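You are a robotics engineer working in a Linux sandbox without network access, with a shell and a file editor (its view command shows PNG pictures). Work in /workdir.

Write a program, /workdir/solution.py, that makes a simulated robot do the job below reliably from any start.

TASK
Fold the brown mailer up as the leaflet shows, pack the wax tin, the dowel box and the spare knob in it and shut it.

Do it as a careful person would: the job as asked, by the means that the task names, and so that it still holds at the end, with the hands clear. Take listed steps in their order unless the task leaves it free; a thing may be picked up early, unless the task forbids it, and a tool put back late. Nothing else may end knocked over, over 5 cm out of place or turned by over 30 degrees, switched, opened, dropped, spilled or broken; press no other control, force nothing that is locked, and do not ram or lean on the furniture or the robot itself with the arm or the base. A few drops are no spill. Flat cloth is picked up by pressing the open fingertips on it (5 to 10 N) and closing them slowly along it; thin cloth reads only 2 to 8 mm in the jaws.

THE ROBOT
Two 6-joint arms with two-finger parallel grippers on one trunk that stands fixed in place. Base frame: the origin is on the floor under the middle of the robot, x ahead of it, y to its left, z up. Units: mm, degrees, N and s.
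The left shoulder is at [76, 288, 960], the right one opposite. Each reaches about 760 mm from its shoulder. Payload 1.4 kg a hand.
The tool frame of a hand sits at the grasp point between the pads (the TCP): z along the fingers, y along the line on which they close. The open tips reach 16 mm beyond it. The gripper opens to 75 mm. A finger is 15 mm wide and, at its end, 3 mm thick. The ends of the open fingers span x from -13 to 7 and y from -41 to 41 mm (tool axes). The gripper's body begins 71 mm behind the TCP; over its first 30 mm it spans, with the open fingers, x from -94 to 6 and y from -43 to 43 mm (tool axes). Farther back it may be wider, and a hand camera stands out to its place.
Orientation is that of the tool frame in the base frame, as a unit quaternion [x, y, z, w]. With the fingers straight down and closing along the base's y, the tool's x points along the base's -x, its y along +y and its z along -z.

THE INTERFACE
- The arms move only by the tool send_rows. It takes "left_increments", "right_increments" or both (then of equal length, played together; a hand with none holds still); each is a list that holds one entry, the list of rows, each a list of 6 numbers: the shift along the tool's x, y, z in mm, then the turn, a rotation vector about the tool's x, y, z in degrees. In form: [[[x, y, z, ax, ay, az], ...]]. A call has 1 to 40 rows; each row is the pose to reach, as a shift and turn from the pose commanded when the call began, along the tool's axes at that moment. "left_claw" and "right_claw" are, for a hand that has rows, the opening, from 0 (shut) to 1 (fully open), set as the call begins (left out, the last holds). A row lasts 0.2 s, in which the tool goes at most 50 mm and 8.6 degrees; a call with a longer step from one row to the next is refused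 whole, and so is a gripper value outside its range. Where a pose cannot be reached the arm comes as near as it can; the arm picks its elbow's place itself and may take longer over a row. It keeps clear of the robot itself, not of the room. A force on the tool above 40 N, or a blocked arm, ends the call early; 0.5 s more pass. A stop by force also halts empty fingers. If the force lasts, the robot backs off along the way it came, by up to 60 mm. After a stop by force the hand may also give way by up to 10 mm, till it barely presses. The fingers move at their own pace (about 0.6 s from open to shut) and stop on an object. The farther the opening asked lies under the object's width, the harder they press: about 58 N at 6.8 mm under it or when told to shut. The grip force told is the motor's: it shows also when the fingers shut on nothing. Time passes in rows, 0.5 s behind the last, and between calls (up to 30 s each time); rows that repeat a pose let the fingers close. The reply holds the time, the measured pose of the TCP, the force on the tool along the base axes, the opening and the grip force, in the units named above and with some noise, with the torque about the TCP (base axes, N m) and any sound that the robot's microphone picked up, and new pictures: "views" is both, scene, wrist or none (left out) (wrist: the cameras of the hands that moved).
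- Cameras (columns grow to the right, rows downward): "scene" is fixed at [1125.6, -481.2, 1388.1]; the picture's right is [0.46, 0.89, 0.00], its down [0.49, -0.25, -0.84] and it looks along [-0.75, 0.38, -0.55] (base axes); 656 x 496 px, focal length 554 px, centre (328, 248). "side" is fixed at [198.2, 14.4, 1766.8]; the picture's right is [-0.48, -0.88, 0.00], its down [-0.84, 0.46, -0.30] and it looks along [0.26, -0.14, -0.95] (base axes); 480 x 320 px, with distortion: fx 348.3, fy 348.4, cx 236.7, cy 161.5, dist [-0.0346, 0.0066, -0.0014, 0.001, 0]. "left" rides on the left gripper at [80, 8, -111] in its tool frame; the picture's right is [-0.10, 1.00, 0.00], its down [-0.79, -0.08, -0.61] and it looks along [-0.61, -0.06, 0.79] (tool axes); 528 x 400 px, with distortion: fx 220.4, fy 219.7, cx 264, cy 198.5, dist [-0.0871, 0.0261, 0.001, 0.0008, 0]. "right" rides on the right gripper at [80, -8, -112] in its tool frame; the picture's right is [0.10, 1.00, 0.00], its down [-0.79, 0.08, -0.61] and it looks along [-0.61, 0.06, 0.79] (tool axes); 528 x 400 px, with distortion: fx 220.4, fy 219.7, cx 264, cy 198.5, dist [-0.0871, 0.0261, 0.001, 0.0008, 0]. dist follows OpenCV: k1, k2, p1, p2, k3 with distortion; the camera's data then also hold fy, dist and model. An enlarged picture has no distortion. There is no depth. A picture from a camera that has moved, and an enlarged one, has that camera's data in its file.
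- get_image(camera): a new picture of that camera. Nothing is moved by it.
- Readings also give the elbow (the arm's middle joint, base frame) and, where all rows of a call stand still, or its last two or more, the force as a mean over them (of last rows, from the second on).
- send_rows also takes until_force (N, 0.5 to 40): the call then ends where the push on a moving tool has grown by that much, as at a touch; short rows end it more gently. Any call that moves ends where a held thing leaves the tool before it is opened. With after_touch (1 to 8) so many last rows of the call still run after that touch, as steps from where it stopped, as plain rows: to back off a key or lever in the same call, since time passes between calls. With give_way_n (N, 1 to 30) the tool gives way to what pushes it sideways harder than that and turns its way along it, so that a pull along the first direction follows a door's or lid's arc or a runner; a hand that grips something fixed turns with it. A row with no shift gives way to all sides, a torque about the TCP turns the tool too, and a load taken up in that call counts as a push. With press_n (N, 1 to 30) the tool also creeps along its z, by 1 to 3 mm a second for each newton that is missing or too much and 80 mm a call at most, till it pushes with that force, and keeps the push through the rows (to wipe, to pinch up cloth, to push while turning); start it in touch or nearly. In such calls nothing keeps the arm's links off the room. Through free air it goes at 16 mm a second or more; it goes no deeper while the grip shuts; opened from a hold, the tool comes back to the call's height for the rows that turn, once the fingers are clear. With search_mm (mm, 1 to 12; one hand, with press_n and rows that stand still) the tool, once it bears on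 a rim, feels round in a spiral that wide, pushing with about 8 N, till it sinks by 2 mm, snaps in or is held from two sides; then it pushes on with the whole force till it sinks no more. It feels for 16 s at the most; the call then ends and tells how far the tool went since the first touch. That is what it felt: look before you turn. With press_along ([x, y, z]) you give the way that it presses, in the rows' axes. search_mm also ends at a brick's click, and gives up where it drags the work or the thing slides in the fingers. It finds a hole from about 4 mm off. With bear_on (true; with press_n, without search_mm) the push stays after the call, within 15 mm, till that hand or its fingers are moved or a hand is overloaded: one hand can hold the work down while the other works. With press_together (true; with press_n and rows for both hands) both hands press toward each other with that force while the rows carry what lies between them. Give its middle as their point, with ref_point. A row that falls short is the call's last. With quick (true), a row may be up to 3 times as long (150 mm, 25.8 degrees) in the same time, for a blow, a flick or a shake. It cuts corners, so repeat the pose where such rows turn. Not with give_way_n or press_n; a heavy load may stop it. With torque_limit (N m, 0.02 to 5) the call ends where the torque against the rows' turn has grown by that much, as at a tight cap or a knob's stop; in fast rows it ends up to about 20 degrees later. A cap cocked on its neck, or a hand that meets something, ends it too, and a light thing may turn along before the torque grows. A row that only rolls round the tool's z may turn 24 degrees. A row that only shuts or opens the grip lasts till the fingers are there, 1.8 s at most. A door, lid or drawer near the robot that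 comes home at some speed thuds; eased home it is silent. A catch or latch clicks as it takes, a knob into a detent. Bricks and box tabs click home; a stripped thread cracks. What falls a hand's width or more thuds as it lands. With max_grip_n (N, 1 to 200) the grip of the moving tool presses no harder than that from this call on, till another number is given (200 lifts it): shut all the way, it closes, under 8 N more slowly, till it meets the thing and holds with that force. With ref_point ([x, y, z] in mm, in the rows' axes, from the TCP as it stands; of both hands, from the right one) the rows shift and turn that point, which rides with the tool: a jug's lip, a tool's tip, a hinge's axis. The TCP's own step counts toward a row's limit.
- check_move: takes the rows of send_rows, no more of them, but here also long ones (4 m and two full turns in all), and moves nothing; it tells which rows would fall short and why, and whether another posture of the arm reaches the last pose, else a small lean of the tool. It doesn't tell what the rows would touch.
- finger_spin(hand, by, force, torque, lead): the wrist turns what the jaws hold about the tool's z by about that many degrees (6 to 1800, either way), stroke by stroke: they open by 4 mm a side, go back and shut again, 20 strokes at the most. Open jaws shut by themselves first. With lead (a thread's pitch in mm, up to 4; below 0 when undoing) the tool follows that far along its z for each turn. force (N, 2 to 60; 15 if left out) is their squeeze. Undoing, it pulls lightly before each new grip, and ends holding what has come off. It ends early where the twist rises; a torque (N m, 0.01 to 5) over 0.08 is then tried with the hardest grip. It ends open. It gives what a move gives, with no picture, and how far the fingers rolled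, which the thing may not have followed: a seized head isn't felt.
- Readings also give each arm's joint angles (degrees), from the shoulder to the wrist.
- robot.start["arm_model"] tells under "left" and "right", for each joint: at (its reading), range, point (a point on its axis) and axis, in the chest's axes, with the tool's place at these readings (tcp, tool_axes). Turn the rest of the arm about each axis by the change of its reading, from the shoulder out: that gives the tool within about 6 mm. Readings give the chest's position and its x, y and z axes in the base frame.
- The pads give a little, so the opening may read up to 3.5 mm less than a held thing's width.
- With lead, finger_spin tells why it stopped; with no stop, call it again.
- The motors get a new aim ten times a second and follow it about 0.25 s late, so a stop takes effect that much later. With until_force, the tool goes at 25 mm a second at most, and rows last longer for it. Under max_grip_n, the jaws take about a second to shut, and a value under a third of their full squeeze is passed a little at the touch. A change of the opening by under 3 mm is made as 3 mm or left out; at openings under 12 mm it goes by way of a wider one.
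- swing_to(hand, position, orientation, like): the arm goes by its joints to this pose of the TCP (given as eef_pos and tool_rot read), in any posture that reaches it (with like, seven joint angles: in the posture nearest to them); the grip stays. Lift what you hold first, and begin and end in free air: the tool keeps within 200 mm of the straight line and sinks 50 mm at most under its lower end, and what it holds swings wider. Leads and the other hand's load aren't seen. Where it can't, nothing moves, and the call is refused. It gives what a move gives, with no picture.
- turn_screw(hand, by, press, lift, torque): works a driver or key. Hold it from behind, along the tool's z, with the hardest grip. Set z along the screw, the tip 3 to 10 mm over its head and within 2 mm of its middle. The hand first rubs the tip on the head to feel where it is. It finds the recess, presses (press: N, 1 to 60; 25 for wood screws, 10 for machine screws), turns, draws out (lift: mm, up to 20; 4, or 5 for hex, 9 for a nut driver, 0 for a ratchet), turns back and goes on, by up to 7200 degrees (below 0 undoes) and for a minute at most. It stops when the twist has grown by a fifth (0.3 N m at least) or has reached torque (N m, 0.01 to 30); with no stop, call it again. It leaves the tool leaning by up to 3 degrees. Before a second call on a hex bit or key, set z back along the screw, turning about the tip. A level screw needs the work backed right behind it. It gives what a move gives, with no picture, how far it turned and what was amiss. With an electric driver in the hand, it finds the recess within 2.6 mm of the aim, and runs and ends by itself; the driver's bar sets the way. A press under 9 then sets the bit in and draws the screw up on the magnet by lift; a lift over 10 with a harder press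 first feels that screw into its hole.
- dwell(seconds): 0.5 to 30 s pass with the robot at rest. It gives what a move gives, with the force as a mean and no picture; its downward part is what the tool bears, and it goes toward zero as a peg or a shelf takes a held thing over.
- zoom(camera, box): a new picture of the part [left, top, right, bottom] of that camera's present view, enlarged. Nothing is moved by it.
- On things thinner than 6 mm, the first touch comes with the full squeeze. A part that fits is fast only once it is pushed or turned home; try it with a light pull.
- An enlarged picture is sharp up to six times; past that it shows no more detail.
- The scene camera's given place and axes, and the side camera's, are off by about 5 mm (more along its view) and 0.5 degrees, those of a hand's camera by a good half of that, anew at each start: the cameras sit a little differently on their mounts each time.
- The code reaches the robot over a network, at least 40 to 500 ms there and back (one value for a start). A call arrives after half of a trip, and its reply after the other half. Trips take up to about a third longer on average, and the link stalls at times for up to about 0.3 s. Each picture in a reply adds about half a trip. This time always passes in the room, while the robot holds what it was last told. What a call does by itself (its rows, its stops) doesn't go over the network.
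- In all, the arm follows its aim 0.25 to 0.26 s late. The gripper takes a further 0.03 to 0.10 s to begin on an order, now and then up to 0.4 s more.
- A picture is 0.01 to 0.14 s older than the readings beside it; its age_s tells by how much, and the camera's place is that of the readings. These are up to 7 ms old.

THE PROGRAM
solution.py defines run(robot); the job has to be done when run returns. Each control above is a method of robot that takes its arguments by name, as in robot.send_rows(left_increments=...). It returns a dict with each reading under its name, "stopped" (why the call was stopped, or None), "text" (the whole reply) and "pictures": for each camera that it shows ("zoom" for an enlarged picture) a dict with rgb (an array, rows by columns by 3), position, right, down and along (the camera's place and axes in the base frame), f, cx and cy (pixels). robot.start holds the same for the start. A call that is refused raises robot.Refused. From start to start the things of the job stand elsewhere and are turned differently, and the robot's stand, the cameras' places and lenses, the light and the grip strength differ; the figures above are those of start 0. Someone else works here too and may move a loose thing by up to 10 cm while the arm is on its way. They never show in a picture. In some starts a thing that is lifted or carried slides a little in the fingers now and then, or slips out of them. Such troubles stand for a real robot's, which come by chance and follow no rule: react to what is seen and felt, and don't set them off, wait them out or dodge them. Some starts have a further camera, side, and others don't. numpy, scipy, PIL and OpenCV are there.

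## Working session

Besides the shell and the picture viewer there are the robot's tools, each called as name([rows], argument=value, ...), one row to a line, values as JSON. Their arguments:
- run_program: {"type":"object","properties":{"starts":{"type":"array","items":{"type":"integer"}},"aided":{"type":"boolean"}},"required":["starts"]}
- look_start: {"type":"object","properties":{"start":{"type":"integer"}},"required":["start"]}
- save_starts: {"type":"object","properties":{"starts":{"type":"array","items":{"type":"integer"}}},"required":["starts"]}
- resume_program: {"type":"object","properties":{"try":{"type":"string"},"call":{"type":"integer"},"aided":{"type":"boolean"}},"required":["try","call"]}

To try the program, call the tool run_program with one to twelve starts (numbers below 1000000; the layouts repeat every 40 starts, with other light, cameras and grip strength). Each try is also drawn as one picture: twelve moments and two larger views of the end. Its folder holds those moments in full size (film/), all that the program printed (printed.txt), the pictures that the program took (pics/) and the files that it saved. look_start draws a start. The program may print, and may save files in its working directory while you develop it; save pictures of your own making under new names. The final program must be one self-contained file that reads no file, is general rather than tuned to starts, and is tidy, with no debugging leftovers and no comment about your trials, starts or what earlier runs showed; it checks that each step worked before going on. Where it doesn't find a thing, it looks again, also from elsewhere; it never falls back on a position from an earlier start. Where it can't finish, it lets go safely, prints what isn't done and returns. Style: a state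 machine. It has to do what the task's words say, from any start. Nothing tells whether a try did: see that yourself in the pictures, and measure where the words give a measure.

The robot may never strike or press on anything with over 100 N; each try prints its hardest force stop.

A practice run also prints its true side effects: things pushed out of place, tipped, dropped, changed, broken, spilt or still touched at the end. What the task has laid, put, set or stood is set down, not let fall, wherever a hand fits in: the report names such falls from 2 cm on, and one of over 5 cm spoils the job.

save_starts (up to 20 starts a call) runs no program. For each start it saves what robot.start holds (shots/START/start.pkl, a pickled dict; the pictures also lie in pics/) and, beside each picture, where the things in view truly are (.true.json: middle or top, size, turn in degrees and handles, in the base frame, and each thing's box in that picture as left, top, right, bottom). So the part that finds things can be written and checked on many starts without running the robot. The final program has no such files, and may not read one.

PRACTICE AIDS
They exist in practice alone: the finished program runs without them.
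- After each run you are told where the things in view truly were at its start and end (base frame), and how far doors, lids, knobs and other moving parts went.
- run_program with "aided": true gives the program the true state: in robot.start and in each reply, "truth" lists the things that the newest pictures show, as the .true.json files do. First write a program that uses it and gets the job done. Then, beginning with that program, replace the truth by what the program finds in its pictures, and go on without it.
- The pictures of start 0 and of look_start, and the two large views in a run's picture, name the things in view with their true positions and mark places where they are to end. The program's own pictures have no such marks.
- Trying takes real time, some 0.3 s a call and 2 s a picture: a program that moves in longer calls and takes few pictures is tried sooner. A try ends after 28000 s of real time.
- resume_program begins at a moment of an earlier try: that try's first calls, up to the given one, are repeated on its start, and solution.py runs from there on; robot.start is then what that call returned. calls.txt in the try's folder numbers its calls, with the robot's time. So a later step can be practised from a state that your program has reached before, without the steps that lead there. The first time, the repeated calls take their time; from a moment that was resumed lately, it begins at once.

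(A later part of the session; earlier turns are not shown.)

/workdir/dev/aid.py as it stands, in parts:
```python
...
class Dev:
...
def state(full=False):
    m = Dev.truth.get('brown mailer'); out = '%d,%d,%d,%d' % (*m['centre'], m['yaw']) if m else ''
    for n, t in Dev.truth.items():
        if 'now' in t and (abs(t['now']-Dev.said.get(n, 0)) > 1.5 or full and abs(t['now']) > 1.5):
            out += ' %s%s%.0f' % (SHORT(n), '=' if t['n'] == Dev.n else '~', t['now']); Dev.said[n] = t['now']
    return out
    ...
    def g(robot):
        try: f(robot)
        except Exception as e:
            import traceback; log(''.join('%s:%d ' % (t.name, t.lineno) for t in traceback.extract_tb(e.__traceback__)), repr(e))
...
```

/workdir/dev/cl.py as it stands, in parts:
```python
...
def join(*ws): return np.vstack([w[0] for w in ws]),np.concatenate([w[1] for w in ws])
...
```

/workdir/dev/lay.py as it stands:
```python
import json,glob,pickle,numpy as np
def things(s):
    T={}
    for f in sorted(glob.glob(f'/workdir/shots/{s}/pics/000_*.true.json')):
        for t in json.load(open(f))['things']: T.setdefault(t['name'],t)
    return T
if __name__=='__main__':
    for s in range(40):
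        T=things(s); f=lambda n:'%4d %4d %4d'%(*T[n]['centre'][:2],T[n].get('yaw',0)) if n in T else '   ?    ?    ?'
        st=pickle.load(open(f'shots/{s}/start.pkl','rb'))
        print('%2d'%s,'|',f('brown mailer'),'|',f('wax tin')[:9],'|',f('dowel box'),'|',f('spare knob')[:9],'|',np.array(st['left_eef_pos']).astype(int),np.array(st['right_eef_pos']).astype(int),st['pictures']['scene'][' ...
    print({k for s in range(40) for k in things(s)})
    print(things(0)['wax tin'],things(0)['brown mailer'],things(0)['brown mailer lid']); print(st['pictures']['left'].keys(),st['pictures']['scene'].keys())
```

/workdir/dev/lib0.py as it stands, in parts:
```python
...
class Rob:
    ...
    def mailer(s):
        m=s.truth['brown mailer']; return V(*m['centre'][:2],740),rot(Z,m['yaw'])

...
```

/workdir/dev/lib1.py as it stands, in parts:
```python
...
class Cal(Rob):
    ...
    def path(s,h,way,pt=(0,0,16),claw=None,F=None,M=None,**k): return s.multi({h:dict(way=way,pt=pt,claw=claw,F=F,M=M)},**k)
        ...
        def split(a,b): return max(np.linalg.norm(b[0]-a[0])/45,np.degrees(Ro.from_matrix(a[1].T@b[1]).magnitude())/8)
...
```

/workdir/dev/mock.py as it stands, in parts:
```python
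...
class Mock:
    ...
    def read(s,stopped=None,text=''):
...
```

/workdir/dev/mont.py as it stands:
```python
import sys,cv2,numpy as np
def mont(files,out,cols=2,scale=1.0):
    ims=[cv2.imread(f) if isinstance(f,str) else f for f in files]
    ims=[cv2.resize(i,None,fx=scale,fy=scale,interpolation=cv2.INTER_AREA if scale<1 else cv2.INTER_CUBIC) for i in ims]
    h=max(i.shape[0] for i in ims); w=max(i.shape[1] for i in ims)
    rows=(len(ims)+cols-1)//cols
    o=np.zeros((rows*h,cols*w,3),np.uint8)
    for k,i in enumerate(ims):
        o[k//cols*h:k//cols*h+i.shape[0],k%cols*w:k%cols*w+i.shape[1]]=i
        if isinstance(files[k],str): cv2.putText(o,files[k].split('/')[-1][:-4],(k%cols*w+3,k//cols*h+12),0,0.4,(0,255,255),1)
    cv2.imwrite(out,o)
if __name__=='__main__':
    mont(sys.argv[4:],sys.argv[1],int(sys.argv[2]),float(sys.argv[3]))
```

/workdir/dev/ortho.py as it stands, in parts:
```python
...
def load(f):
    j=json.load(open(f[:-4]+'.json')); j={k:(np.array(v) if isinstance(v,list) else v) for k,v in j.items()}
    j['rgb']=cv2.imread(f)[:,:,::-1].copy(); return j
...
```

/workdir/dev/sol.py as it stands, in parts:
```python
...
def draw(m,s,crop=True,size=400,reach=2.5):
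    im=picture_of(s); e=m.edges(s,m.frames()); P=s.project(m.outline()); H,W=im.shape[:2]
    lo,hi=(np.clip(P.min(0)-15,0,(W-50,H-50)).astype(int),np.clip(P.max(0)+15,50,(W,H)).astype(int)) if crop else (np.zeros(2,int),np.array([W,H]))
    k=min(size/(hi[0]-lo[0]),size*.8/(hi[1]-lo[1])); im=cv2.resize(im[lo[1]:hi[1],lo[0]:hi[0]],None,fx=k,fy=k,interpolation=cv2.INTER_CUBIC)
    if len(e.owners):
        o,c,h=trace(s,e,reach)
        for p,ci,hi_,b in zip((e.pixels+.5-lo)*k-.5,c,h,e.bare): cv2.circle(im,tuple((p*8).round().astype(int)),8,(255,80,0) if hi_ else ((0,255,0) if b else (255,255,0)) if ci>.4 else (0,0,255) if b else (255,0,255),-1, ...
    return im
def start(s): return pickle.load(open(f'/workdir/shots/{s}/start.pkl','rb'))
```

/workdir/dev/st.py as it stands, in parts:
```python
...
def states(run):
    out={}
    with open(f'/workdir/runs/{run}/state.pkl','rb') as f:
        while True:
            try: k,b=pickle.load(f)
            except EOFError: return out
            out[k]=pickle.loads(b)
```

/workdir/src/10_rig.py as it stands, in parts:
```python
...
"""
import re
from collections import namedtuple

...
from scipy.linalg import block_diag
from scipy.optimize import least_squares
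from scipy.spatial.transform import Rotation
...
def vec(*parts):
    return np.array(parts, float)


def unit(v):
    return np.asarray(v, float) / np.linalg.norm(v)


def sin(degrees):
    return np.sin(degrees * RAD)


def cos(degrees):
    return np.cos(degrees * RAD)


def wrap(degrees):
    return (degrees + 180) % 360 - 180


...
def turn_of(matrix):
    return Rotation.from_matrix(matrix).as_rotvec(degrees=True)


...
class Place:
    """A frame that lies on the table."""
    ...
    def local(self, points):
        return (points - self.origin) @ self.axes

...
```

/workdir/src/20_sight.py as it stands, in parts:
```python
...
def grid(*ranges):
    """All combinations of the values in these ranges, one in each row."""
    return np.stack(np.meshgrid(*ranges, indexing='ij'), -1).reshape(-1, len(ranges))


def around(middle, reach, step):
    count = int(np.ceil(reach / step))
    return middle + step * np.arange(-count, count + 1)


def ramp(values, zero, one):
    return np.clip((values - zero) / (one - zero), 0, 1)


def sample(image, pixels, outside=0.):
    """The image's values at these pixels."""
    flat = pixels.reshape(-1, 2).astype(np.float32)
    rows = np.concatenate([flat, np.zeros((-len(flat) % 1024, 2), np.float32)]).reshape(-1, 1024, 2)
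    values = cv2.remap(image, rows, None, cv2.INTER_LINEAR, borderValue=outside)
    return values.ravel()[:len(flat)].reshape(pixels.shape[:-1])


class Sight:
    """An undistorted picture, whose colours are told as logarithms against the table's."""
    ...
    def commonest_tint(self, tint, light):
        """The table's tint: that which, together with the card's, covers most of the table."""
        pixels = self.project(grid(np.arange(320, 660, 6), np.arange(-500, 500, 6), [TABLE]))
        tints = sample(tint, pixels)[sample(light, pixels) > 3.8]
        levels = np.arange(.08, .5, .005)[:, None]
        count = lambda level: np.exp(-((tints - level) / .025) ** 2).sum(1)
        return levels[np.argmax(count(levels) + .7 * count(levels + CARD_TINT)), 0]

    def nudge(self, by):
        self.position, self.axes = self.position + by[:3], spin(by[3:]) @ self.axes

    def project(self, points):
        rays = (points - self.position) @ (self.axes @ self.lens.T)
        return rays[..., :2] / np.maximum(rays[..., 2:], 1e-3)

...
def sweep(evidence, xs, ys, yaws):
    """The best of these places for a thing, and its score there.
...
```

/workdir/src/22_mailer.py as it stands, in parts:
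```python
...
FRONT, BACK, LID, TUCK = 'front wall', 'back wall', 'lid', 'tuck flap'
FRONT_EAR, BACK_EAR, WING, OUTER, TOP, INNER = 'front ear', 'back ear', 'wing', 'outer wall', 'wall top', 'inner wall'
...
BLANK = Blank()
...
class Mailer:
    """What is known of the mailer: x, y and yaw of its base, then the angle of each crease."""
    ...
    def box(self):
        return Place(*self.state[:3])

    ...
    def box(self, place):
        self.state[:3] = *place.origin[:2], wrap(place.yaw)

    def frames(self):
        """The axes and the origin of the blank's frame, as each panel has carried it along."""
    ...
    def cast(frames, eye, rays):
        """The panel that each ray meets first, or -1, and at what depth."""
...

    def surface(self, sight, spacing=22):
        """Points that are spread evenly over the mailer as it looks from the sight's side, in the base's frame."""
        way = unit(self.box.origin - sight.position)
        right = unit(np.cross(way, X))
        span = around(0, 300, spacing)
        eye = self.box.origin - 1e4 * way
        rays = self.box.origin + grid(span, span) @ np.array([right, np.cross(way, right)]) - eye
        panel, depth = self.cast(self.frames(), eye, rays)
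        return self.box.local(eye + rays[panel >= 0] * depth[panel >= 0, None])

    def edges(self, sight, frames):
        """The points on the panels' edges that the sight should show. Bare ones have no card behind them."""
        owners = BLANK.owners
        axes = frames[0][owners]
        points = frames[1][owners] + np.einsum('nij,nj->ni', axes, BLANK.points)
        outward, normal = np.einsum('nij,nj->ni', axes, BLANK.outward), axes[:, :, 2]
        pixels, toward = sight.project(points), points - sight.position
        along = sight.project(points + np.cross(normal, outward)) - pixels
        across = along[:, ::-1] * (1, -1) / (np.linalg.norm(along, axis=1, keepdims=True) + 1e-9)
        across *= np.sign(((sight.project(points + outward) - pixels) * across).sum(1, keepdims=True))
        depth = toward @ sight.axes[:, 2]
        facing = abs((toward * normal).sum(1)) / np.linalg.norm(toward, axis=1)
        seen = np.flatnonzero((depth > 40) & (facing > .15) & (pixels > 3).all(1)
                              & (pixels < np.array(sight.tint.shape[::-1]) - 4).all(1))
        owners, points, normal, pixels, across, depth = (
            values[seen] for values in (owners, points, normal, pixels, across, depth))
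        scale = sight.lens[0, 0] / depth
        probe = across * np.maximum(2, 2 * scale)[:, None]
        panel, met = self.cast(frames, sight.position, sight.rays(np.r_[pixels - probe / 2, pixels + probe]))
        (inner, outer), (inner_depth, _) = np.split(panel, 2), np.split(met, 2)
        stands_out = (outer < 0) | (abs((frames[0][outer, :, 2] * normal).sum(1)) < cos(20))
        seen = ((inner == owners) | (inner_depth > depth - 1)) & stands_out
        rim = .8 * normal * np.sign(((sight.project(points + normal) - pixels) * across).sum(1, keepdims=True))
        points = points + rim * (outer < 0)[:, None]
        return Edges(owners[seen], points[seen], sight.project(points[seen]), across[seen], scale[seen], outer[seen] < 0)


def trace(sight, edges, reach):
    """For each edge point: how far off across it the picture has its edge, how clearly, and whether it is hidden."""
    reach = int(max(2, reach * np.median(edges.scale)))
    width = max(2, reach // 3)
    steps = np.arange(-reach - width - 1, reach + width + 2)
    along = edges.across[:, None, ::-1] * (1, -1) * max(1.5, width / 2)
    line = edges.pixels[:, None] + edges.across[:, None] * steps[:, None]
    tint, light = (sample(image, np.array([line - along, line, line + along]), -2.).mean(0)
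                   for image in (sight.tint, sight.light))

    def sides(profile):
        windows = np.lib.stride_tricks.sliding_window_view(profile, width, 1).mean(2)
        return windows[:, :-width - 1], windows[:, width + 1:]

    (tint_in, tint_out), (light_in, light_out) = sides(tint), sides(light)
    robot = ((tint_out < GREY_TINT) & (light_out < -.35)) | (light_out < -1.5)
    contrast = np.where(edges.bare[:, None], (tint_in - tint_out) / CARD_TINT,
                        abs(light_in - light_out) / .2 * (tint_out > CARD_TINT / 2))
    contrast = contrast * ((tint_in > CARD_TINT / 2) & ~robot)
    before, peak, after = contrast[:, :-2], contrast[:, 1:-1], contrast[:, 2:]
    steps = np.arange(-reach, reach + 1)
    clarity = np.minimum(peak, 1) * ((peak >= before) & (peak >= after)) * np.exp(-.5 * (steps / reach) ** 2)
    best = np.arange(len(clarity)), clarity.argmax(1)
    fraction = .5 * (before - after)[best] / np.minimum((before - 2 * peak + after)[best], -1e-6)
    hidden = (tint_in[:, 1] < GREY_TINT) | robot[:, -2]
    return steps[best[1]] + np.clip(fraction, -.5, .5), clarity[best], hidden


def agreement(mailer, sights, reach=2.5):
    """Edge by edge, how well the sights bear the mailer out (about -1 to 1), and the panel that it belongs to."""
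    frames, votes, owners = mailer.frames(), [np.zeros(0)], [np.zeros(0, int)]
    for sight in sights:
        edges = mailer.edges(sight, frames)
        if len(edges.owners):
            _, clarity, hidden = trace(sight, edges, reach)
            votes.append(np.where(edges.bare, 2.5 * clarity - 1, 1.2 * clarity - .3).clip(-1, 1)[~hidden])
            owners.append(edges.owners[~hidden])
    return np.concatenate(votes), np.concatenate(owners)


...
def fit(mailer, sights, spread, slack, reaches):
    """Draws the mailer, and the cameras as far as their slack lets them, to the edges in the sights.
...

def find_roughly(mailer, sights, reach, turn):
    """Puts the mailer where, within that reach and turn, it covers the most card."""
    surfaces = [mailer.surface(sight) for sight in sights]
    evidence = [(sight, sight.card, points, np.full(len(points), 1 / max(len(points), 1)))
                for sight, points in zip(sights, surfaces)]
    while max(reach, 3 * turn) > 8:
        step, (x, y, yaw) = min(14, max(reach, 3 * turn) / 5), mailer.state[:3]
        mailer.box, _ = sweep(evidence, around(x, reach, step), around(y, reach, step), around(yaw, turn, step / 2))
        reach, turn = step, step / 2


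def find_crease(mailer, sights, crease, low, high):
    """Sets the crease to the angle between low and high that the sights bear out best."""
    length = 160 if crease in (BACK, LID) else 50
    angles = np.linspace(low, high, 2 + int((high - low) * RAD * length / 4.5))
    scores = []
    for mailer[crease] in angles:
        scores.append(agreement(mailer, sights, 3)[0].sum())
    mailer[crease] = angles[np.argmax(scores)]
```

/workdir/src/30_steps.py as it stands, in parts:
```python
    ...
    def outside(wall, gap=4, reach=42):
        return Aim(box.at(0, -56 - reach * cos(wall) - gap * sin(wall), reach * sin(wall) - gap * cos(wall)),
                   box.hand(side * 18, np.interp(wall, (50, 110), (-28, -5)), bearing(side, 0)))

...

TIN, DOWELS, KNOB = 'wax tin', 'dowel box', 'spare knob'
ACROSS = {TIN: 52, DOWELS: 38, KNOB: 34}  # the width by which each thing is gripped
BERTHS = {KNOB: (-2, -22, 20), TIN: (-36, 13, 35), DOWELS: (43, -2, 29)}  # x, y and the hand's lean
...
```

View /workdir/dev/v.png

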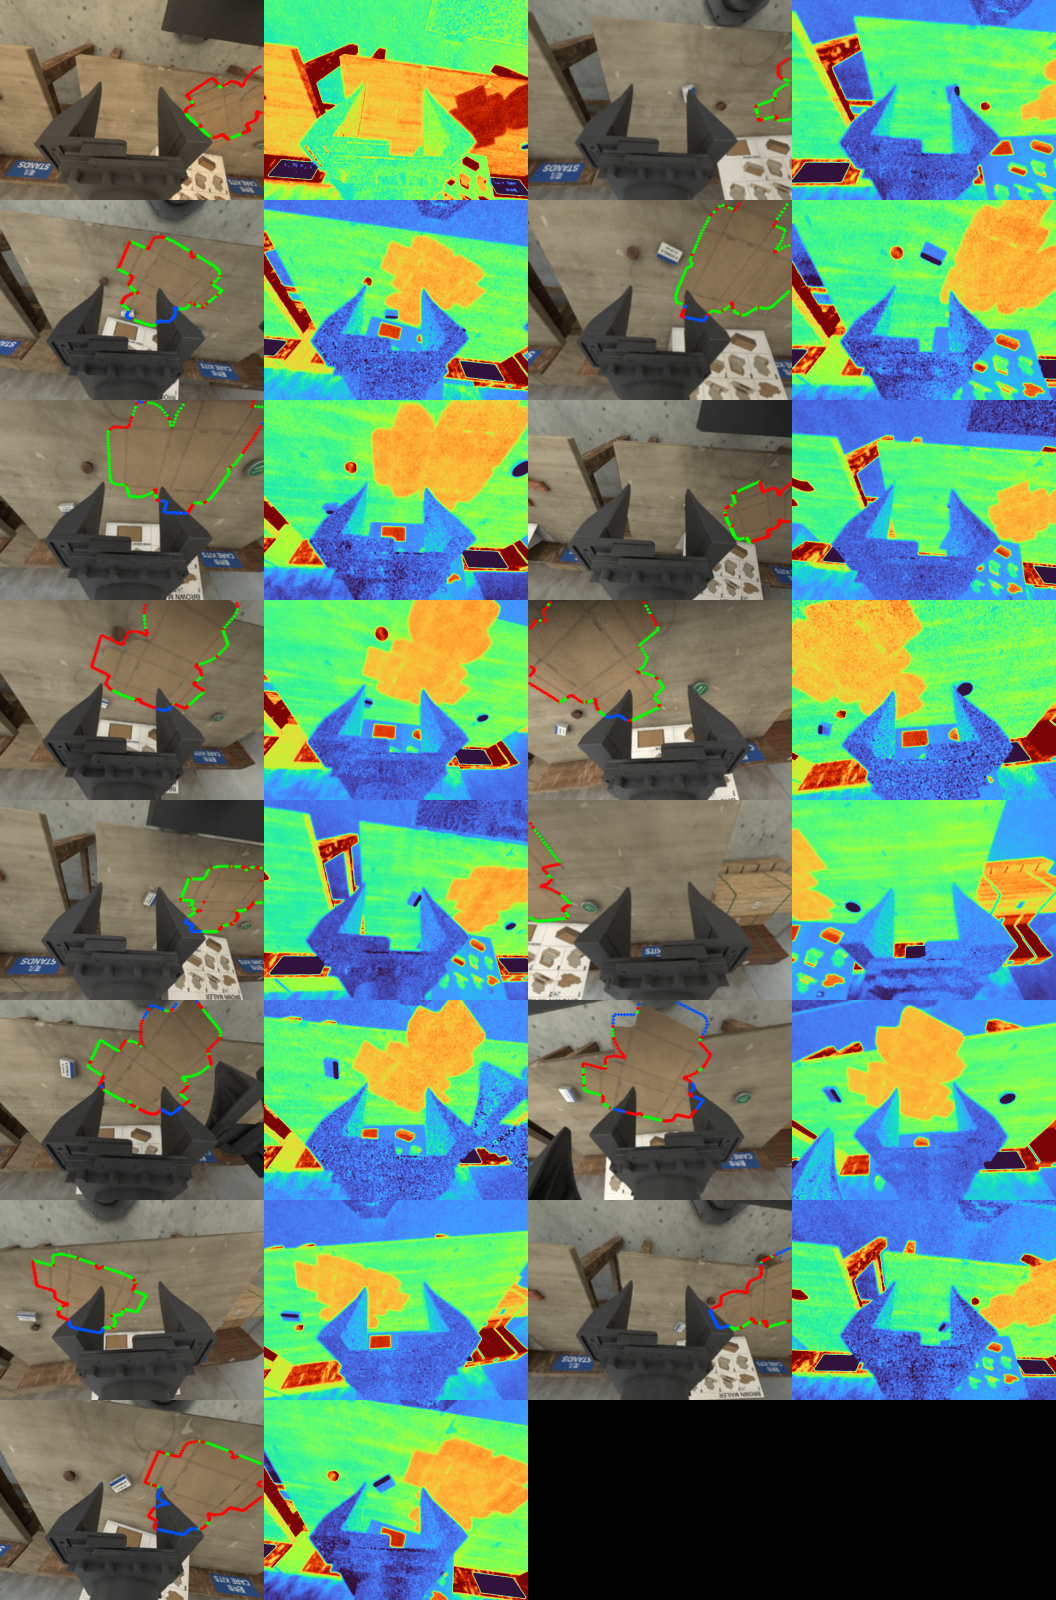

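```bash
cd /workdir && python3 - <<'EOF'
p='/workdir/src/22_mailer.py'; s=open(p).read()
a=s.index("    def surface("); b=s.index("    def edges(")
s=s[:a]+'''    def shadow(self, sight, spacing=20):
        """Points spread over the mailer as it looks from the sight's side, with weight 1, and around it, with -1."""
        way = unit(self.box.origin - sight.position)
        right = unit(np.cross(way, X))
        span = around(0, 320, spacing)
        eye = self.box.origin - 1e4 * way
        rays = self.box.origin + grid(span, span) @ np.array([right, np.cross(way, right)]) - eye
        panel, depth = self.cast(self.frames(), eye, rays)
        depth = np.where(panel >= 0, depth, minimum_filter(depth.reshape(len(span), -1), 3).ravel())
        near = np.isfinite(depth)
        return eye + rays[near] * depth[near, None], np.where(panel[near] >= 0, 1., -1.)

'''+s[b:]
a=s.index("def find_roughly("); b=s.index("def find_crease(")
s=s[:a]+'''def find_roughly(mailer, sights, reach, turn):
    """Puts the mailer where, within that reach and turn, it covers the card best."""
    evidence = []
    for sight in sights:
        points, weights = mailer.shadow(sight)
        evidence.append((sight, sight.card, mailer.box.local(points), weights))
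    while max(reach, 3 * turn) > 8:
        step, (x, y, yaw) = min(14, max(reach, 3 * turn) / 5), mailer.state[:3]
        mailer.box, _ = sweep(evidence, around(x, reach, step), around(y, reach, step), around(yaw, turn, step / 2))
        reach, turn = step, step / 2


def aim_roughly(mailer, sight, turn):
    """Turns the sight, by so much at most about each axis, so that the mailer covers the card best."""
    points, weights = mailer.shadow(sight, 14)
    turns = grid(*[around(0, turn, 1.5)] * 3)
    turned = sight.position + (points - sight.position) @ Rotation.from_rotvec(turns, degrees=True).as_matrix()
    sight.nudge(np.r_[0, 0, 0, turns[np.argmax(sample(sight.card, sight.project(turned)) @ weights)]])


'''+s[b:]
open(p,'w').write(s)
p='/workdir/src/10_rig.py'; s=open(p).read()
s=s.replace("from scipy.optimize","from scipy.ndimage import minimum_filter\nfrom scipy.optimize"); open(p,'w').write(s)
p='/workdir/src/20_sight.py'; s=open(p).read()
s=s.replace("np.arange(.08, .5, .005)","np.arange(-.1, .8, .005)"); open(p,'w').write(s)
EOF
cat > dev/v1.py <<'EOF'
from sol import *
ims=[]; E=[]; TT=[]
for s in range(40):
    st=start(s); T=things(s)['brown mailer']; t0=time.time()
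    S=[Sight(c,p) for c,p in st['pictures'].items()]; t1=time.time(); TT.append([x.table_tint for x in S])
    m=Mailer(); m.box=Place(400,0,0); find_roughly(m,[x for x in S if x.camera!='side'],260,180); t2=time.time()
    tr=vec(*T['centre'][:2],T['yaw']); err=lambda: np.r_[m.state[:2]-tr[:2],wrap(m.state[2]-tr[2])]
    out='%2d %s'%(s,err().round().astype(int)); bad=abs(err()).max()>20
    find_roughly(m,S[:1],40,10); fit(m,S[:1],np.r_[30,30,10,np.full(16,1e-3)],vec(5,5,5,.5,.5,.5),(12,8,5,3,2)); out+=str(err()); E.append(err())
    for x in S:
        a0=x.axes
        if x.camera in HANDS: aim_roughly(m,x,9)
        fit(m,[x],np.full(19,1e-3),vec(10,10,10,3,3,3),(20,12,8,5,3,2)); v,o=agreement(m,[x])
        out+=' %s %.2f'%(x.camera[:2],v.mean() if len(v) else 0)
        if v.mean()<.2:
            bad=True; out+=str(turn_of(x.axes@a0.T)); ims+=[draw(m,x,True,330)]
    if bad: print(out,'%.1f'%(t2-t1),flush=True)
mont(ims,'v.png',4); print(np.std(E,0),np.abs(E).max(0)); print(np.sort(np.ravel(TT))[[0,1,2,3,4,-5,-4,-3,-2,-1]]*100)
EOF
cd dev && python3 v1.py
```

```text
 4 [ -38  -96 -121][ -48.7  -99.7 -125.4] sc -0.62[-0.2  0.2 -0.8] ri -0.71[ 2.5  1.8 -2.4] le -0.68[  4.3  -3.2 -10. ] si -0.61[-0.1  0.3 -1. ] 1.3
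 7 [-1 -2 -1][ 0.9  2.5 -0.1] sc 0.56 ri 0.45 le 0.17[ 1.6 -0.5 -0.7] si 0.25 1.6
 8 [ 0  3 -2][ 1.1  0.8 -0.8] sc 0.59 ri 0.34 le 0.18[1.4 1.1 1.8] si 0.39 1.5
10 [10 -3  3][ 5.2  2.4 -0.6] sc 0.62 ri 0.15[-0.4  2.3 -1.2] le 0.28 si 0.44 1.4
21 [-13 -95 115][   3.3 -121.1  120.5] sc -0.62[ 0.2  0.4 -0.1] ri -0.73[ 2.4 -0.8 -8.7] le -0.79[-6.7  3.5  5.2] si -0.52[-0.1 -0.3 -1.8] 1.4
22 [-24  -1   0][-14.3   6.8   0.7] sc 0.52 ri 0.28 le 0.38 si 0.52 1.2
37 [-10 -10   3][0.3 1.7 0.3] sc 0.54 ri 0.37 le 0.17[ 2.3  1.6 -1.6] si 0.52 1.5
38 [ 5 20  2][ 3.2 -5.4  0.5] sc 0.61 ri 0.46 le 0.34 si 0.45 1.6
[ 9.6 25.1 27.5] [ 48.7 121.1 125.4]
[ 9.   9.  10.  10.  10.5 38.5 40.  42.5 42.5 61.5]
```

View /workdir/dev/v.png

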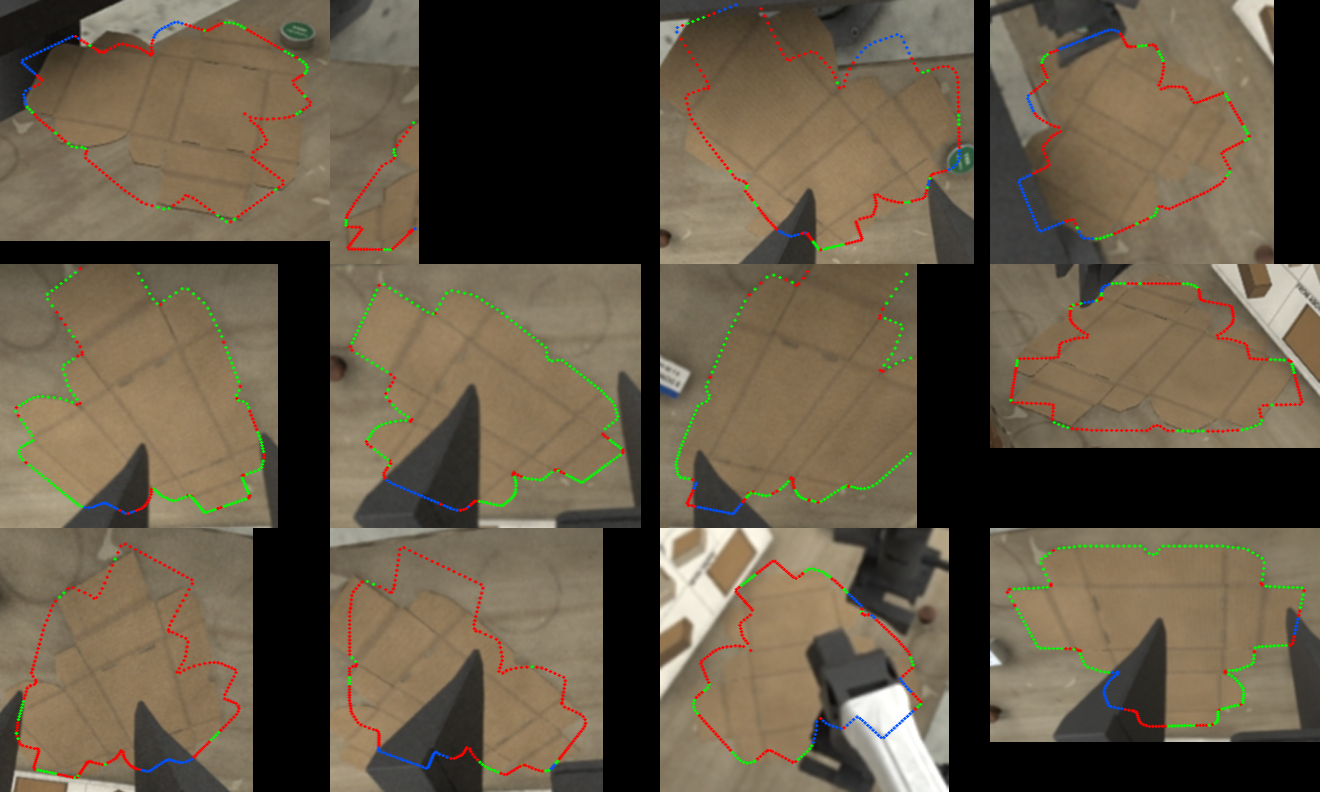

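```bash
cd /workdir && python3 - <<'EOF'
p='/workdir/src/22_mailer.py'; s=open(p).read()
s=s.replace("width = max(2, reach // 3)","width = max(3, reach // 3)")
s=s.replace("votes.append(np.where(edges.bare, 2.5 * clarity - 1, 1.2 * clarity - .3).clip(-1, 1)[~hidden])",
 "clear = ramp(clarity, .15, .55)\n            votes.append(np.where(edges.bare, 2 * clear - 1, clear - .3)[~hidden])")
s+='''

def find_anywhere(mailer, sights, slack):
    """Searches the table for the mailer, whose creases are known. Its outline looks alike from several sides."""
    found = []
    for yaw in range(0, 360, 60):
        trial, views = copy.deepcopy(mailer), [copy.copy(sight) for sight in sights]
        trial.box = Place(420, 0, yaw)
        find_roughly(trial, views, 280, 30)
        fit(trial, views, doubt(30, .1), slack, (16, 10, 6, 4))
        found.append((agreement(trial, views)[0].sum(), trial.box))
    mailer.box = max(found, key=lambda pair: pair[0])[1]


def doubt(place, creases):
    return np.r_[place, place, place / 3, np.full(len(BLANK.panels) - 1, creases)]
'''
open(p,'w').write(s)
p='/workdir/src/10_rig.py'; s=open(p).read()
s=s.replace("import re\n","import copy\nimport re\n"); open(p,'w').write(s)
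p='/workdir/src/30_steps.py'; s=open(p).read()
s=s.replace("TIN, DOWELS, KNOB = 'wax tin', 'dowel box', 'spare knob'\n",""); open(p,'w').write(s)
EOF
cat > src/24_things.py <<'EOF'


# ------------------------------------------------------------------ seeing the other things

TIN, DOWELS, KNOB = 'wax tin', 'dowel box', 'spare knob'


def patch(inside, outside, height):
    """Points and weights that score 1 where a colour fills the inside and is missing from the outside."""
    points = np.concatenate([inside, outside])
    return (np.c_[points, np.full(len(points), height)],
            np.r_[np.full(len(inside), 1 / len(inside)), np.full(len(outside), -1 / len(outside))])


def rings(*radii):
    return [(radius * cos(angle), radius * sin(angle)) for radius in radii for angle in range(0, 360, 30)]


def marks(name, sight):
    """The colours that the top of a thing shows in this sight, and where it shows them."""
    if name == TIN:
        return [(sight, ramp(-sight.red, .15, .45), *patch(rings(15, 20), rings(26, 31), 20))]
    if name == KNOB:
        reddish = ramp(sight.red - .5 * sight.yellow, .08, .2)
        return [(sight, reddish, *patch(rings(7, 14), rings(20, 26), 16))]
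    lengthwise = np.linspace(-27, 27, 7)
    stripe, stripe_rim = grid(lengthwise, (12, 16)), np.r_[grid(lengthwise, (5, 23)), grid((-37, -33, 33, 37), (12, 16))]
    label, label_rim = grid(lengthwise, (-16, -5, 6)), np.r_[grid(lengthwise, (-23, 14)), grid((-34, 34), (-14, -5, 4))]
    white = ramp(-sight.tint, .05, .15) * ramp(sight.light, -.2, .3)
    return [(sight, ramp(-sight.yellow, .35, .7), *patch(stripe, stripe_rim, 20)),
            (sight, white / 2, *patch(label, label_rim, 20))]


def find_thing(name, sights, near=None, reach=130):
    """The thing's place, on the whole table or near a point, or None."""
    evidence = [mark for sight in sights for mark in marks(name, sight)]
    xs, ys = ((np.arange(170, 800, 7), np.arange(-600, 600, 7)) if near is None else
              (around(near[0], reach, 5), around(near[1], reach, 5)))
    place, _ = sweep(evidence, xs, ys, range(0, 360, 20) if name == DOWELS else [0])
    for reach, step in ((10, 2.5), (3, .75)):
        yaws = around(place.yaw, 2 * reach, 2 * step) if name == DOWELS else [0]
        place, score = sweep(evidence, around(place.origin[0], reach, step), around(place.origin[1], reach, step), yaws)
    return place if score > .45 else None


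def bare_table(sight):
    return ((abs(sight.tint) < .08) & (sight.light > -.7)).astype(np.float32)


def find_edge(sights):
    """The x of the table's near edge."""
    ys = np.arange(-480, 481, 20)
    points, weights = patch(grid((4, 12, 24), ys), grid((-4, -12, -24), ys), 0)
    evidence = [(sight, bare_table(sight), points, weights) for sight in sights]
    return sweep(evidence, np.arange(120, 400, 2), [0], [0])[0].origin[0]
EOF
cat > dev/v2.py <<'EOF'
from sol import *
E=[]; _sweep=sweep
import sol
def sw(*a):
    r=_sweep(*a); sw.last=r; return r
sol.sweep=sw
for s in range(40):
    st=start(s); TT=things(s); T=TT['brown mailer']; t0=time.time()
    S=[Sight(c,p) for c,p in st['pictures'].items()]; F=[x for x in S if x.camera=='scene']
    m=Mailer(); find_anywhere(m,F,vec(5,5,5,.5,.5,.5)); t2=time.time()
    tr=vec(*T['centre'][:2],T['yaw']); err=lambda: np.r_[m.state[:2]-tr[:2],wrap(m.state[2]-tr[2])]
    out='%2d %s'%(s,err().round().astype(int)); m.state[:3]=tr; G=[]
    for x in S:
        if x.camera in HANDS: aim_roughly(m,x,9)
        fit(m,[x],doubt(.01,.01),vec(10,10,10,3,3,3) if x.camera in HANDS else vec(5,5,5,.5,.5,.5),(20,12,8,5,3,2)); v,o=agreement(m,[x])
        if v.mean()>.3 and len(v)>100: G.append(x)
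        else: out+=' %s %.2f %d'%(x.camera,v.mean(),len(v))
    t3=time.time()
    for n in (TIN,DOWELS,KNOB):
        p=find_thing(n,G); p,sc=sw.last; out+=' | %3.0f %3.0f'%tuple(p.origin[:2]-TT[n]['centre'][:2])+(' %4.0f'%wrap(p.yaw-TT[n]['yaw']) if n==DOWELS else '')+' %.1f'%sc
    print(out,'| edge',[int(find_edge(g)) for g in (G,[x for x in G if x.camera in HANDS])],'%.1f %.1f'%(t2-t0,time.time()-t3),flush=True)
EOF
cd dev && python3 v2.py
```

```text
 0 [12 -1  0] |   1  -1 2.3 |  -1   1   -0 2.4 |   0   0 1.9 | edge [272, 270] 0.8 2.1
 1 [-2 -5  0] |   3   0 2.8 |  -2  -0   -0 2.1 |  -2   1 2.9 | edge [222, 222] 0.8 2.0
 2 [2 1 1] |   1  -2 3.0 |  -2   0   -2 2.1 |  -3   0 2.9 | edge [266, 266] 0.8 1.9
 3 [-5  2  0] |   1  -0 3.4 |  -2   0    0 1.0 |  -2  -0 1.8 | edge [314, 314] 0.7 2.0
 4 [-4 -4  0] right 0.91 77 |   0   0 1.9 |   0  -0    0 2.0 |  -1   1 1.9 | edge [220, 220] 0.8 1.5
 5 [  0 -12   0] |   2  -2 3.1 |  -2  -0    0 3.1 |  -2   0 2.3 | edge [182, 190] 0.8 2.0
 6 [4 2 1] |   2  -1 2.4 |   0  -3   -0 2.2 |  -2   1 2.6 | edge [270, 266] 0.9 2.0
 7 [1 3 0] |   1   0 3.7 |  -1   0   -0 2.2 |   0   2 2.6 | edge [176, 182] 0.9 2.0
 8 [ 1  0 -1] |  -2  -0 2.8 |   2   1    2 2.3 |   1   1 3.0 | edge [270, 268] 0.7 2.0
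 9 [ 2 -6  0] |  -3   1 2.4 |   3   1    1 1.7 |  -0   2 2.5 | edge [152, 218] 0.8 2.1
10 [ 4  3 -1] |  -4   0 2.3 |   2  -1    2 3.4 |   2   1 2.5 | edge [180, 174] 0.9 2.1
11 [1 3 0] |   1  -0 3.3 |  -0  -2   -2 1.7 |  -2  -0 2.8 | edge [176, 196] 0.9 2.1
12 [-3 -1  0] |   2  -1 2.7 |  -1  -1   -1 3.3 |  -2  -1 2.8 | edge [220, 220] 0.9 2.0
13 [ 4 21 -1] |  -4   0 2.8 |   4   3    0 2.5 |   3   2 1.5 | edge [270, 270] 0.9 2.0
14 [4 2 0] |   0   2 2.9 |  -1   0    0 1.6 |   0   0 1.4 | edge [218, 218] 0.8 2.0
15 [-16   7   0] |   2  -1 2.8 |  -2  -0   -2 1.4 |  -3   0 2.0 | edge [174, 172] 1.0 2.1
16 [4 9 0] |  -2   0 2.7 |   1  -1   -0 3.9 |   0  -0 3.1 | edge [218, 218] 0.9 2.1
17 [ 5 -3  0] |   1  -0 1.6 |  -2  -0   -0 3.1 |  -0  -2 1.9 | edge [218, 216] 0.9 2.1
18 [-9 -3  0] |  -0   0 2.5 |  -1  -0    0 2.4 |  -2   1 2.9 | edge [222, 218] 1.1 2.1
19 [-3  7 -1] |  -1   1 2.9 |   0   1    0 2.2 |  -0   1 2.6 | edge [178, 180] 0.8 1.9
20 [3 2 0] |  -1   1 2.7 |   1   2    0 2.1 |   0   2 1.5 | edge [268, 268] 0.9 2.0
21 [-5 -9  0] |  -0  -0 2.8 |  -2  -1   -0 2.9 |  -1   2 3.0 | edge [220, 222] 0.7 2.0
22 [-14   4   1] left 0.86 93 |   2  -1 2.6 |  -3   1    0 2.5 |  -1  -0 0.7 | edge [172, 172] 0.9 1.6
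23 [1 7 0] |   1   0 2.8 |  -2  -0    0 3.6 |  -3  -2 1.5 | edge [266, 262] 0.9 2.0
24 [-2 -2  0] |   2   0 1.8 |  -0   0    0 2.5 |  -0   1 2.5 | edge [268, 262] 1.0 2.1
25 [ 1 -3  0] |   0   0 2.5 |  -2   0   -0 2.7 |  -3   1 1.5 | edge [218, 218] 0.9 2.0
26 [-4  4  0] |   2  -1 2.6 |  -0   0   -0 3.0 |  -0   1 3.0 | edge [174, 220] 1.0 2.0
27 [-5 -4  1] |   2  -1 2.5 |  -3  -1    0 3.7 |  -2  -1 1.9 | edge [174, 232] 1.0 2.0
28 [ 4 -2  0] |   0  -2 3.3 |   0   0   -0 2.2 |   0  -1 2.2 | edge [174, 174] 0.8 2.1
29 [1 3 0] |  -1   0 3.7 |   0  -0    0 1.6 |  -0   2 1.9 | edge [268, 266] 0.8 2.1
30 [-2 -4  1] |   2  -1 2.2 |  -3  -2   -1 2.9 |  -3  -2 2.9 | edge [316, 312] 1.0 2.1
31 [-11  -3  -1] |   0  -1 2.8 |   0   0    1 2.1 |  -1   0 2.1 | edge [174, 174] 0.9 2.0
32 [0 5 0] side 0.76 90 |   0  -0 1.9 |   0   0    0 3.3 |  -0   0 2.2 | edge [186, 186] 1.0 1.6
33 [16  4  1] |  -0  -0 2.8 |   0   0    0 2.4 |  -1   2 1.6 | edge [224, 224] 0.8 2.1
34 [ 6 -4  0] |   2   0 3.6 |  -2   1   -0 3.2 |  -2  -0 2.5 | edge [268, 264] 0.9 2.1
35 [3 0 0] |  -3   0 3.0 |   2   1    0 2.1 |   2  -0 2.5 | edge [314, 312] 0.8 2.1
36 [-6  4  0] |   0  -0 2.8 |   0   0    1 3.3 |  -0  -3 1.8 | edge [172, 244] 0.8 2.1
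37 [0 2 0] |   1  -2 2.8 |  -2  -0   -0 2.2 |  -3   0 2.2 | edge [270, 270] 0.8 2.1
38 [ 3 -5  1] |   2   0 3.4 |  -4   1   -0 3.4 |  -3  -1 2.8 | edge [266, 266] 0.9 2.1
39 [-5  5 -1] |  -3   0 2.7 |   0   0    0 2.6 |   0   1 2.7 | edge [222, 222] 1.0 2.0
```

```bash
cd /workdir && python3 - <<'EOF'
p='/workdir/src/24_things.py'; s=open(p).read()
s=s.replace("""    return ((abs(sight.tint) < .08) & (sight.light > -.7)).astype(np.float32)
""","""    \"\"\"1 where the sight shows the table, and -1 where it shows the floor or something else as grey.\"\"\"
    return ((abs(sight.tint) < .08) & (sight.light > -.7)).astype(np.float32) - (sight.tint < GREY_TINT)
""")
open(p,'w').write(s)
EOF
for r in 041 047 050 051 052 055; do echo $r $(ls runs/${r}_start9/pics | wc -l) $(ls runs/${r}_start9/pics | grep png | tr '\n' ' ' | cut -c1-330); done; ls runs/052_start9/pics | head -8; head -c 900 runs/052_start9/pics/$(ls runs/052_start9/pics | grep json | sed -n 9p); sed -n 1,4p runs/052_start9/calls.txt | cut -c1-200;  tail -3 runs/052_start9/calls.txt | cut -c1-200; ls runs/055_start9/pics | tail -4; cat runs/055_start9/pics/*zoom*.json | head -c 600
```

```text
041 82 162_scene.png 163_side.png 164_scene.png 174_scene.png 176_scene.png 178_scene.png 180_scene.png 182_scene.png 184_scene.png 186_scene.png 188_scene.png 190_scene.png 192_scene.png 194_scene.png 197_scene.png 201_scene.png 202_side.png 203_scene.png 205_scene.png 207_scene.png 209_scene.png 211_side.png 212_scene.png 214_scene.p
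047 22 348_right.png 350_right.png 352_right.png 354_right.png 356_right.png 358_right.png 360_right.png 362_right.png 364_right.png 365_side.png 366_scene.png
050 22 336_left.png 345_side.png 346_scene.png 348_left.png 356_left.png 360_right.png 368_right.png 371_right.png 380_right.png 382_side.png 383_scene.png
051 116 347_scene.png 357_side.png 358_scene.png 367_right.png 370_side.png 371_scene.png 380_left.png 383_side.png 384_scene.png 393_right.png 396_side.png 397_scene.png 401_scene.png 402_side.png 404_scene.png 405_side.png 407_scene.png 408_side.png 411_scene.png 412_side.png 414_scene.png 415_side.png 417_scene.png 418_side.png 421_s
052 162 402_scene.png 403_side.png 404_scene.png 407_scene.png 408_side.png 410_scene.png 411_side.png 413_scene.png 414_side.png 417_scene.png 418_side.png 420_scene.png 421_side.png 424_scene.png 425_side.png 427_scene.png 428_side.png 430_scene.png 431_side.png 432_side.png 433_scene.png 436_scene.png 437_side.png 439_scene.png 440_s
055 36 501_scene.png 502_side.png 503_scene.png 506_scene.png 509_scene.png 511_scene.png 513_scene.png 515_scene.png 518_scene.png 520_scene.png 522_scene.png 525_scene.png 528_side.png 529_scene.png 531_side.png 532_scene.png 533_scene.png 534_zoom.png
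402_scene.json
402_scene.png
403_side.json
403_side.png
404_scene.json
404_scene.png
407_scene.json
407_scene.png
{"position": [474.9, -194.9, 1781.7], "right": [0.9429, 0.3332, 0.0], "down": [0.3116, -0.8817, -0.3542], "along": [-0.118, 0.3339, -0.9352], "f": 276.5, "cx": 236.7, "cy": 161.5, "fy": 276.6, "dist": [-0.0346, 0.0066, -0.0014, 0.001, 0], "model": "radial", "age_s": 0.027}1 2.6 s send_rows
2 2.7 s get_image
3 2.9 s get_image
4 7.3 s send_rows
476 727.2 s dwell
477 727.3 s get_image
478 727.5 s get_image
533_scene.json
533_scene.png
534_zoom.json
534_zoom.png
{"position": [352.8, 828.1, 1465.0], "right": [-0.9989, -0.0465, 0.0], "down": [-0.0332, 0.7131, -0.7003], "along": [0.0326, -0.6995, -0.7139], "f": 2314.0, "cx": 350.6, "cy": 476.1, "age_s": 0.045}
```

```bash
cd /workdir && cat >> src/22_mailer.py <<'EOF'


def track(mailer, sights, reach, creases):
    """Finds the mailer within that reach of where it is thought to be, and these creases within their ranges.

    Returns how well the sights then agree with it.
    """
    find_roughly(mailer, sights, reach, reach / 3)
    fit(mailer, sights, doubt(15, 2), SLACK, (8, 5, 3))
    for crease, span in creases.items():
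        find_crease(mailer, sights, crease, *span)
    fit(mailer, sights, doubt(10, 4), SLACK, (5, 3, 2, 2))
    votes, _ = agreement(mailer, sights)
    return votes.sum() / (len(votes) + 20)
EOF
sed -i "s/^Edges = namedtuple.*/&\nSLACK = vec(1, 1, 1, .15, .15, .15)  # how far off a calibrated camera may be/" src/22_mailer.py
cat >> dev/sol.py <<'EOF'
NAMES={FRONT:'front wall',BACK:'back wall',LID:'lid',TUCK:'tuck flap'}
for _n,_s in (('right',1),('left',-1)):
    for _k,_v in ((FRONT_EAR,'front ear'),(BACK_EAR,'back ear'),(WING,'lid wing'),(OUTER,'outer wall'),(TOP,'wall top'),(INNER,'inner wall')): NAMES[_k,_s]=_n+' '+_v
SH={k:''.join(w[0] for w in v.split()) if ' ' in v else v for k,v in NAMES.items()}
def true_mailer(T):
    m=Mailer(); t=T['brown mailer']; m.box=Place(*t['centre'][:2],t['yaw'])
    for k,n in NAMES.items():
        if n in T: m[k]=T[n]['now']
    return m
def diff(m,t,tol=3):
    d=m.state[:3]-t.state[:3]; d[2]=wrap(d[2])
    return '%s '%d+' '.join('%s%.0f%+.0f'%(SH[k],t[k],m[k]-t[k]) for k in NAMES if abs(m[k]-t[k])>tol)
EOF
cat > dev/v3.py <<'EOF'
from sol import *
from ortho import load; from st import states
st=start(9); m=Mailer(); m.box=Place(321,111,-61.2); C={}; rng=np.random.default_rng(0)
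for c in ('scene','side'):
    x=Sight(c,st['pictures'][c]); p,a=x.position,x.axes; fit(m,[x],doubt(.01,.01),vec(5,5,5,.5,.5,.5),(12,8,5,3,2)); C[c]=(x.table_tint,np.r_[x.position-p,turn_of(x.axes@a.T)])
def sight(f):
    c=f[:-4].split('_')[-1]; x=Sight(c,load(f),C[c][0]); x.nudge(C[c][1]); return x
ims=[]
for run,off in (('041',None),('052',51),('055',58)):
    S=states(run+'_start9'); fs=sorted(glob.glob(f'../runs/{run}_start9/pics/*_side.png'))
    calls={int(l.split()[0]):l.split()[-1] for l in open(f'../runs/{run}_start9/calls.txt')}
    ks=[int(os.path.basename(f)[:3]) for f in glob.glob(f'../runs/{run}_start9/pics/*_s*.png')]
    off=max(range(0,80),key=lambda o:sum(calls.get(k-o)=='get_image' and k-o in S for k in ks))
    for f in fs[::3 if run=='052' else 1]:
        k=int(os.path.basename(f)[:3]); g=[x for x in (f.replace('%d_side'%k,'%d_scene'%(k+d)) for d in ((1,) if run!='052' else (-1,1))) if os.path.exists(x)]
        if not g or k-off+1 not in S: continue
        t=true_mailer(S[k-off+1][3]); m=copy.deepcopy(t); m.state[:3]+=rng.uniform(-1,1,3)*(15,15,5)
        loose={FRONT:(20,110),BACK:(40,100)} if run=='041' else {LID:(-40,95),(WING,1):(0,160),(WING,-1):(0,160),TUCK:(-10,120)}
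        for c in loose: m[c]+=rng.uniform(-15,15)
        V=[sight(f),sight(g[0])]; t0=time.time(); q=track(m,V,40,loose); print(run,k,'%.2f'%q,diff(m,t),'%.1f'%(time.time()-t0)); ims+=[draw(m,x,True,266) for x in V]
mont(ims[:30] if len(sys.argv)<2 else ims[-30:],'v.png',6)
EOF
cd dev && python3 v3.py
```

```text
041 202 -0.46 [-38.5  -5.2  -1.3] fw90-4 bw69+29 0.3
041 211 -0.04 [26.2 -3.8  8.1] fw42+64 bw71+25 0.3
041 227 0.19 [ 9.7 -0.5  3.6] fw42-21 bw72+14 0.3
041 239 0.64 [2.5 0.1 0.4] rlw1+3 0.3
052 403 0.60 [-3.5 -0.3  0.6] bw90-3 tf-1+16 rlw3+8 0.6
052 414 0.68 [-3.2 -0.7 -0.7] row90+3 0.6
052 425 0.54 [-2.7 -2.3  0.2] tf-1+21 rlw103-28 row90+3 llw0+25 0.6
052 432 0.58 [-3.3 -1.4 -0. ] lid2-8 tf-1+16 rlw103+22 lbe90-4 0.6
052 443 0.67 [-3.8 -0.1  0. ] tf-0-5 rlw103-103 llw0+15 0.6
052 454 0.69 [-4.   0.3 -1. ] tf-2-3 rlw103+17 llw103+6 low90+4 0.7
052 463 0.59 [ 2.3  1.4 -0.3] tf-1-4 rlw103-9 row90+3 llw103+12 0.6
052 472 0.06 [ 7.8  8.2 14.7] lid-28+123 tf114-45 rlw103-43 llw103-33 0.7
052 482 0.59 [ 3.5 -1.2 -0.1] rlw103+17 llw103-23 low90-3 0.6
052 491 0.32 [10.4  0.7 -0.9] lid-5+93 tf66+6 rlw103-28 llw103-35 0.7
052 503 0.67 [ 1.   0.5 -0.1] tf102-10 rlw103-18 llw103+6 0.7
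052 512 0.65 [ 1.8 -1.1  0.1] tf68+19 rlw103-19 llw102-18 0.7
052 521 0.64 [ 1.3 -0.4  0.6] bw91-6 lid24+10 tf67-13 rlw102-18 llw102-22 0.7
052 530 0.72 [ 3.6  0.9 -0.1] lid24+7 tf67-13 rlw102-18 llw102-22 0.7
055 502 0.70 [-1.5  0.5  0.1] fw90+3 bw91-4 lid-5+4 llw103-18 0.6
055 528 0.70 [1.4 1.3 0.3] fw89-3 tf89-24 rlw102-28 row90-5 llw102-45 0.7
055 531 0.72 [1.4 1.6 0.2] fw89-4 tf89-23 rlw102-18 row90-6 llw102-48 0.7
```

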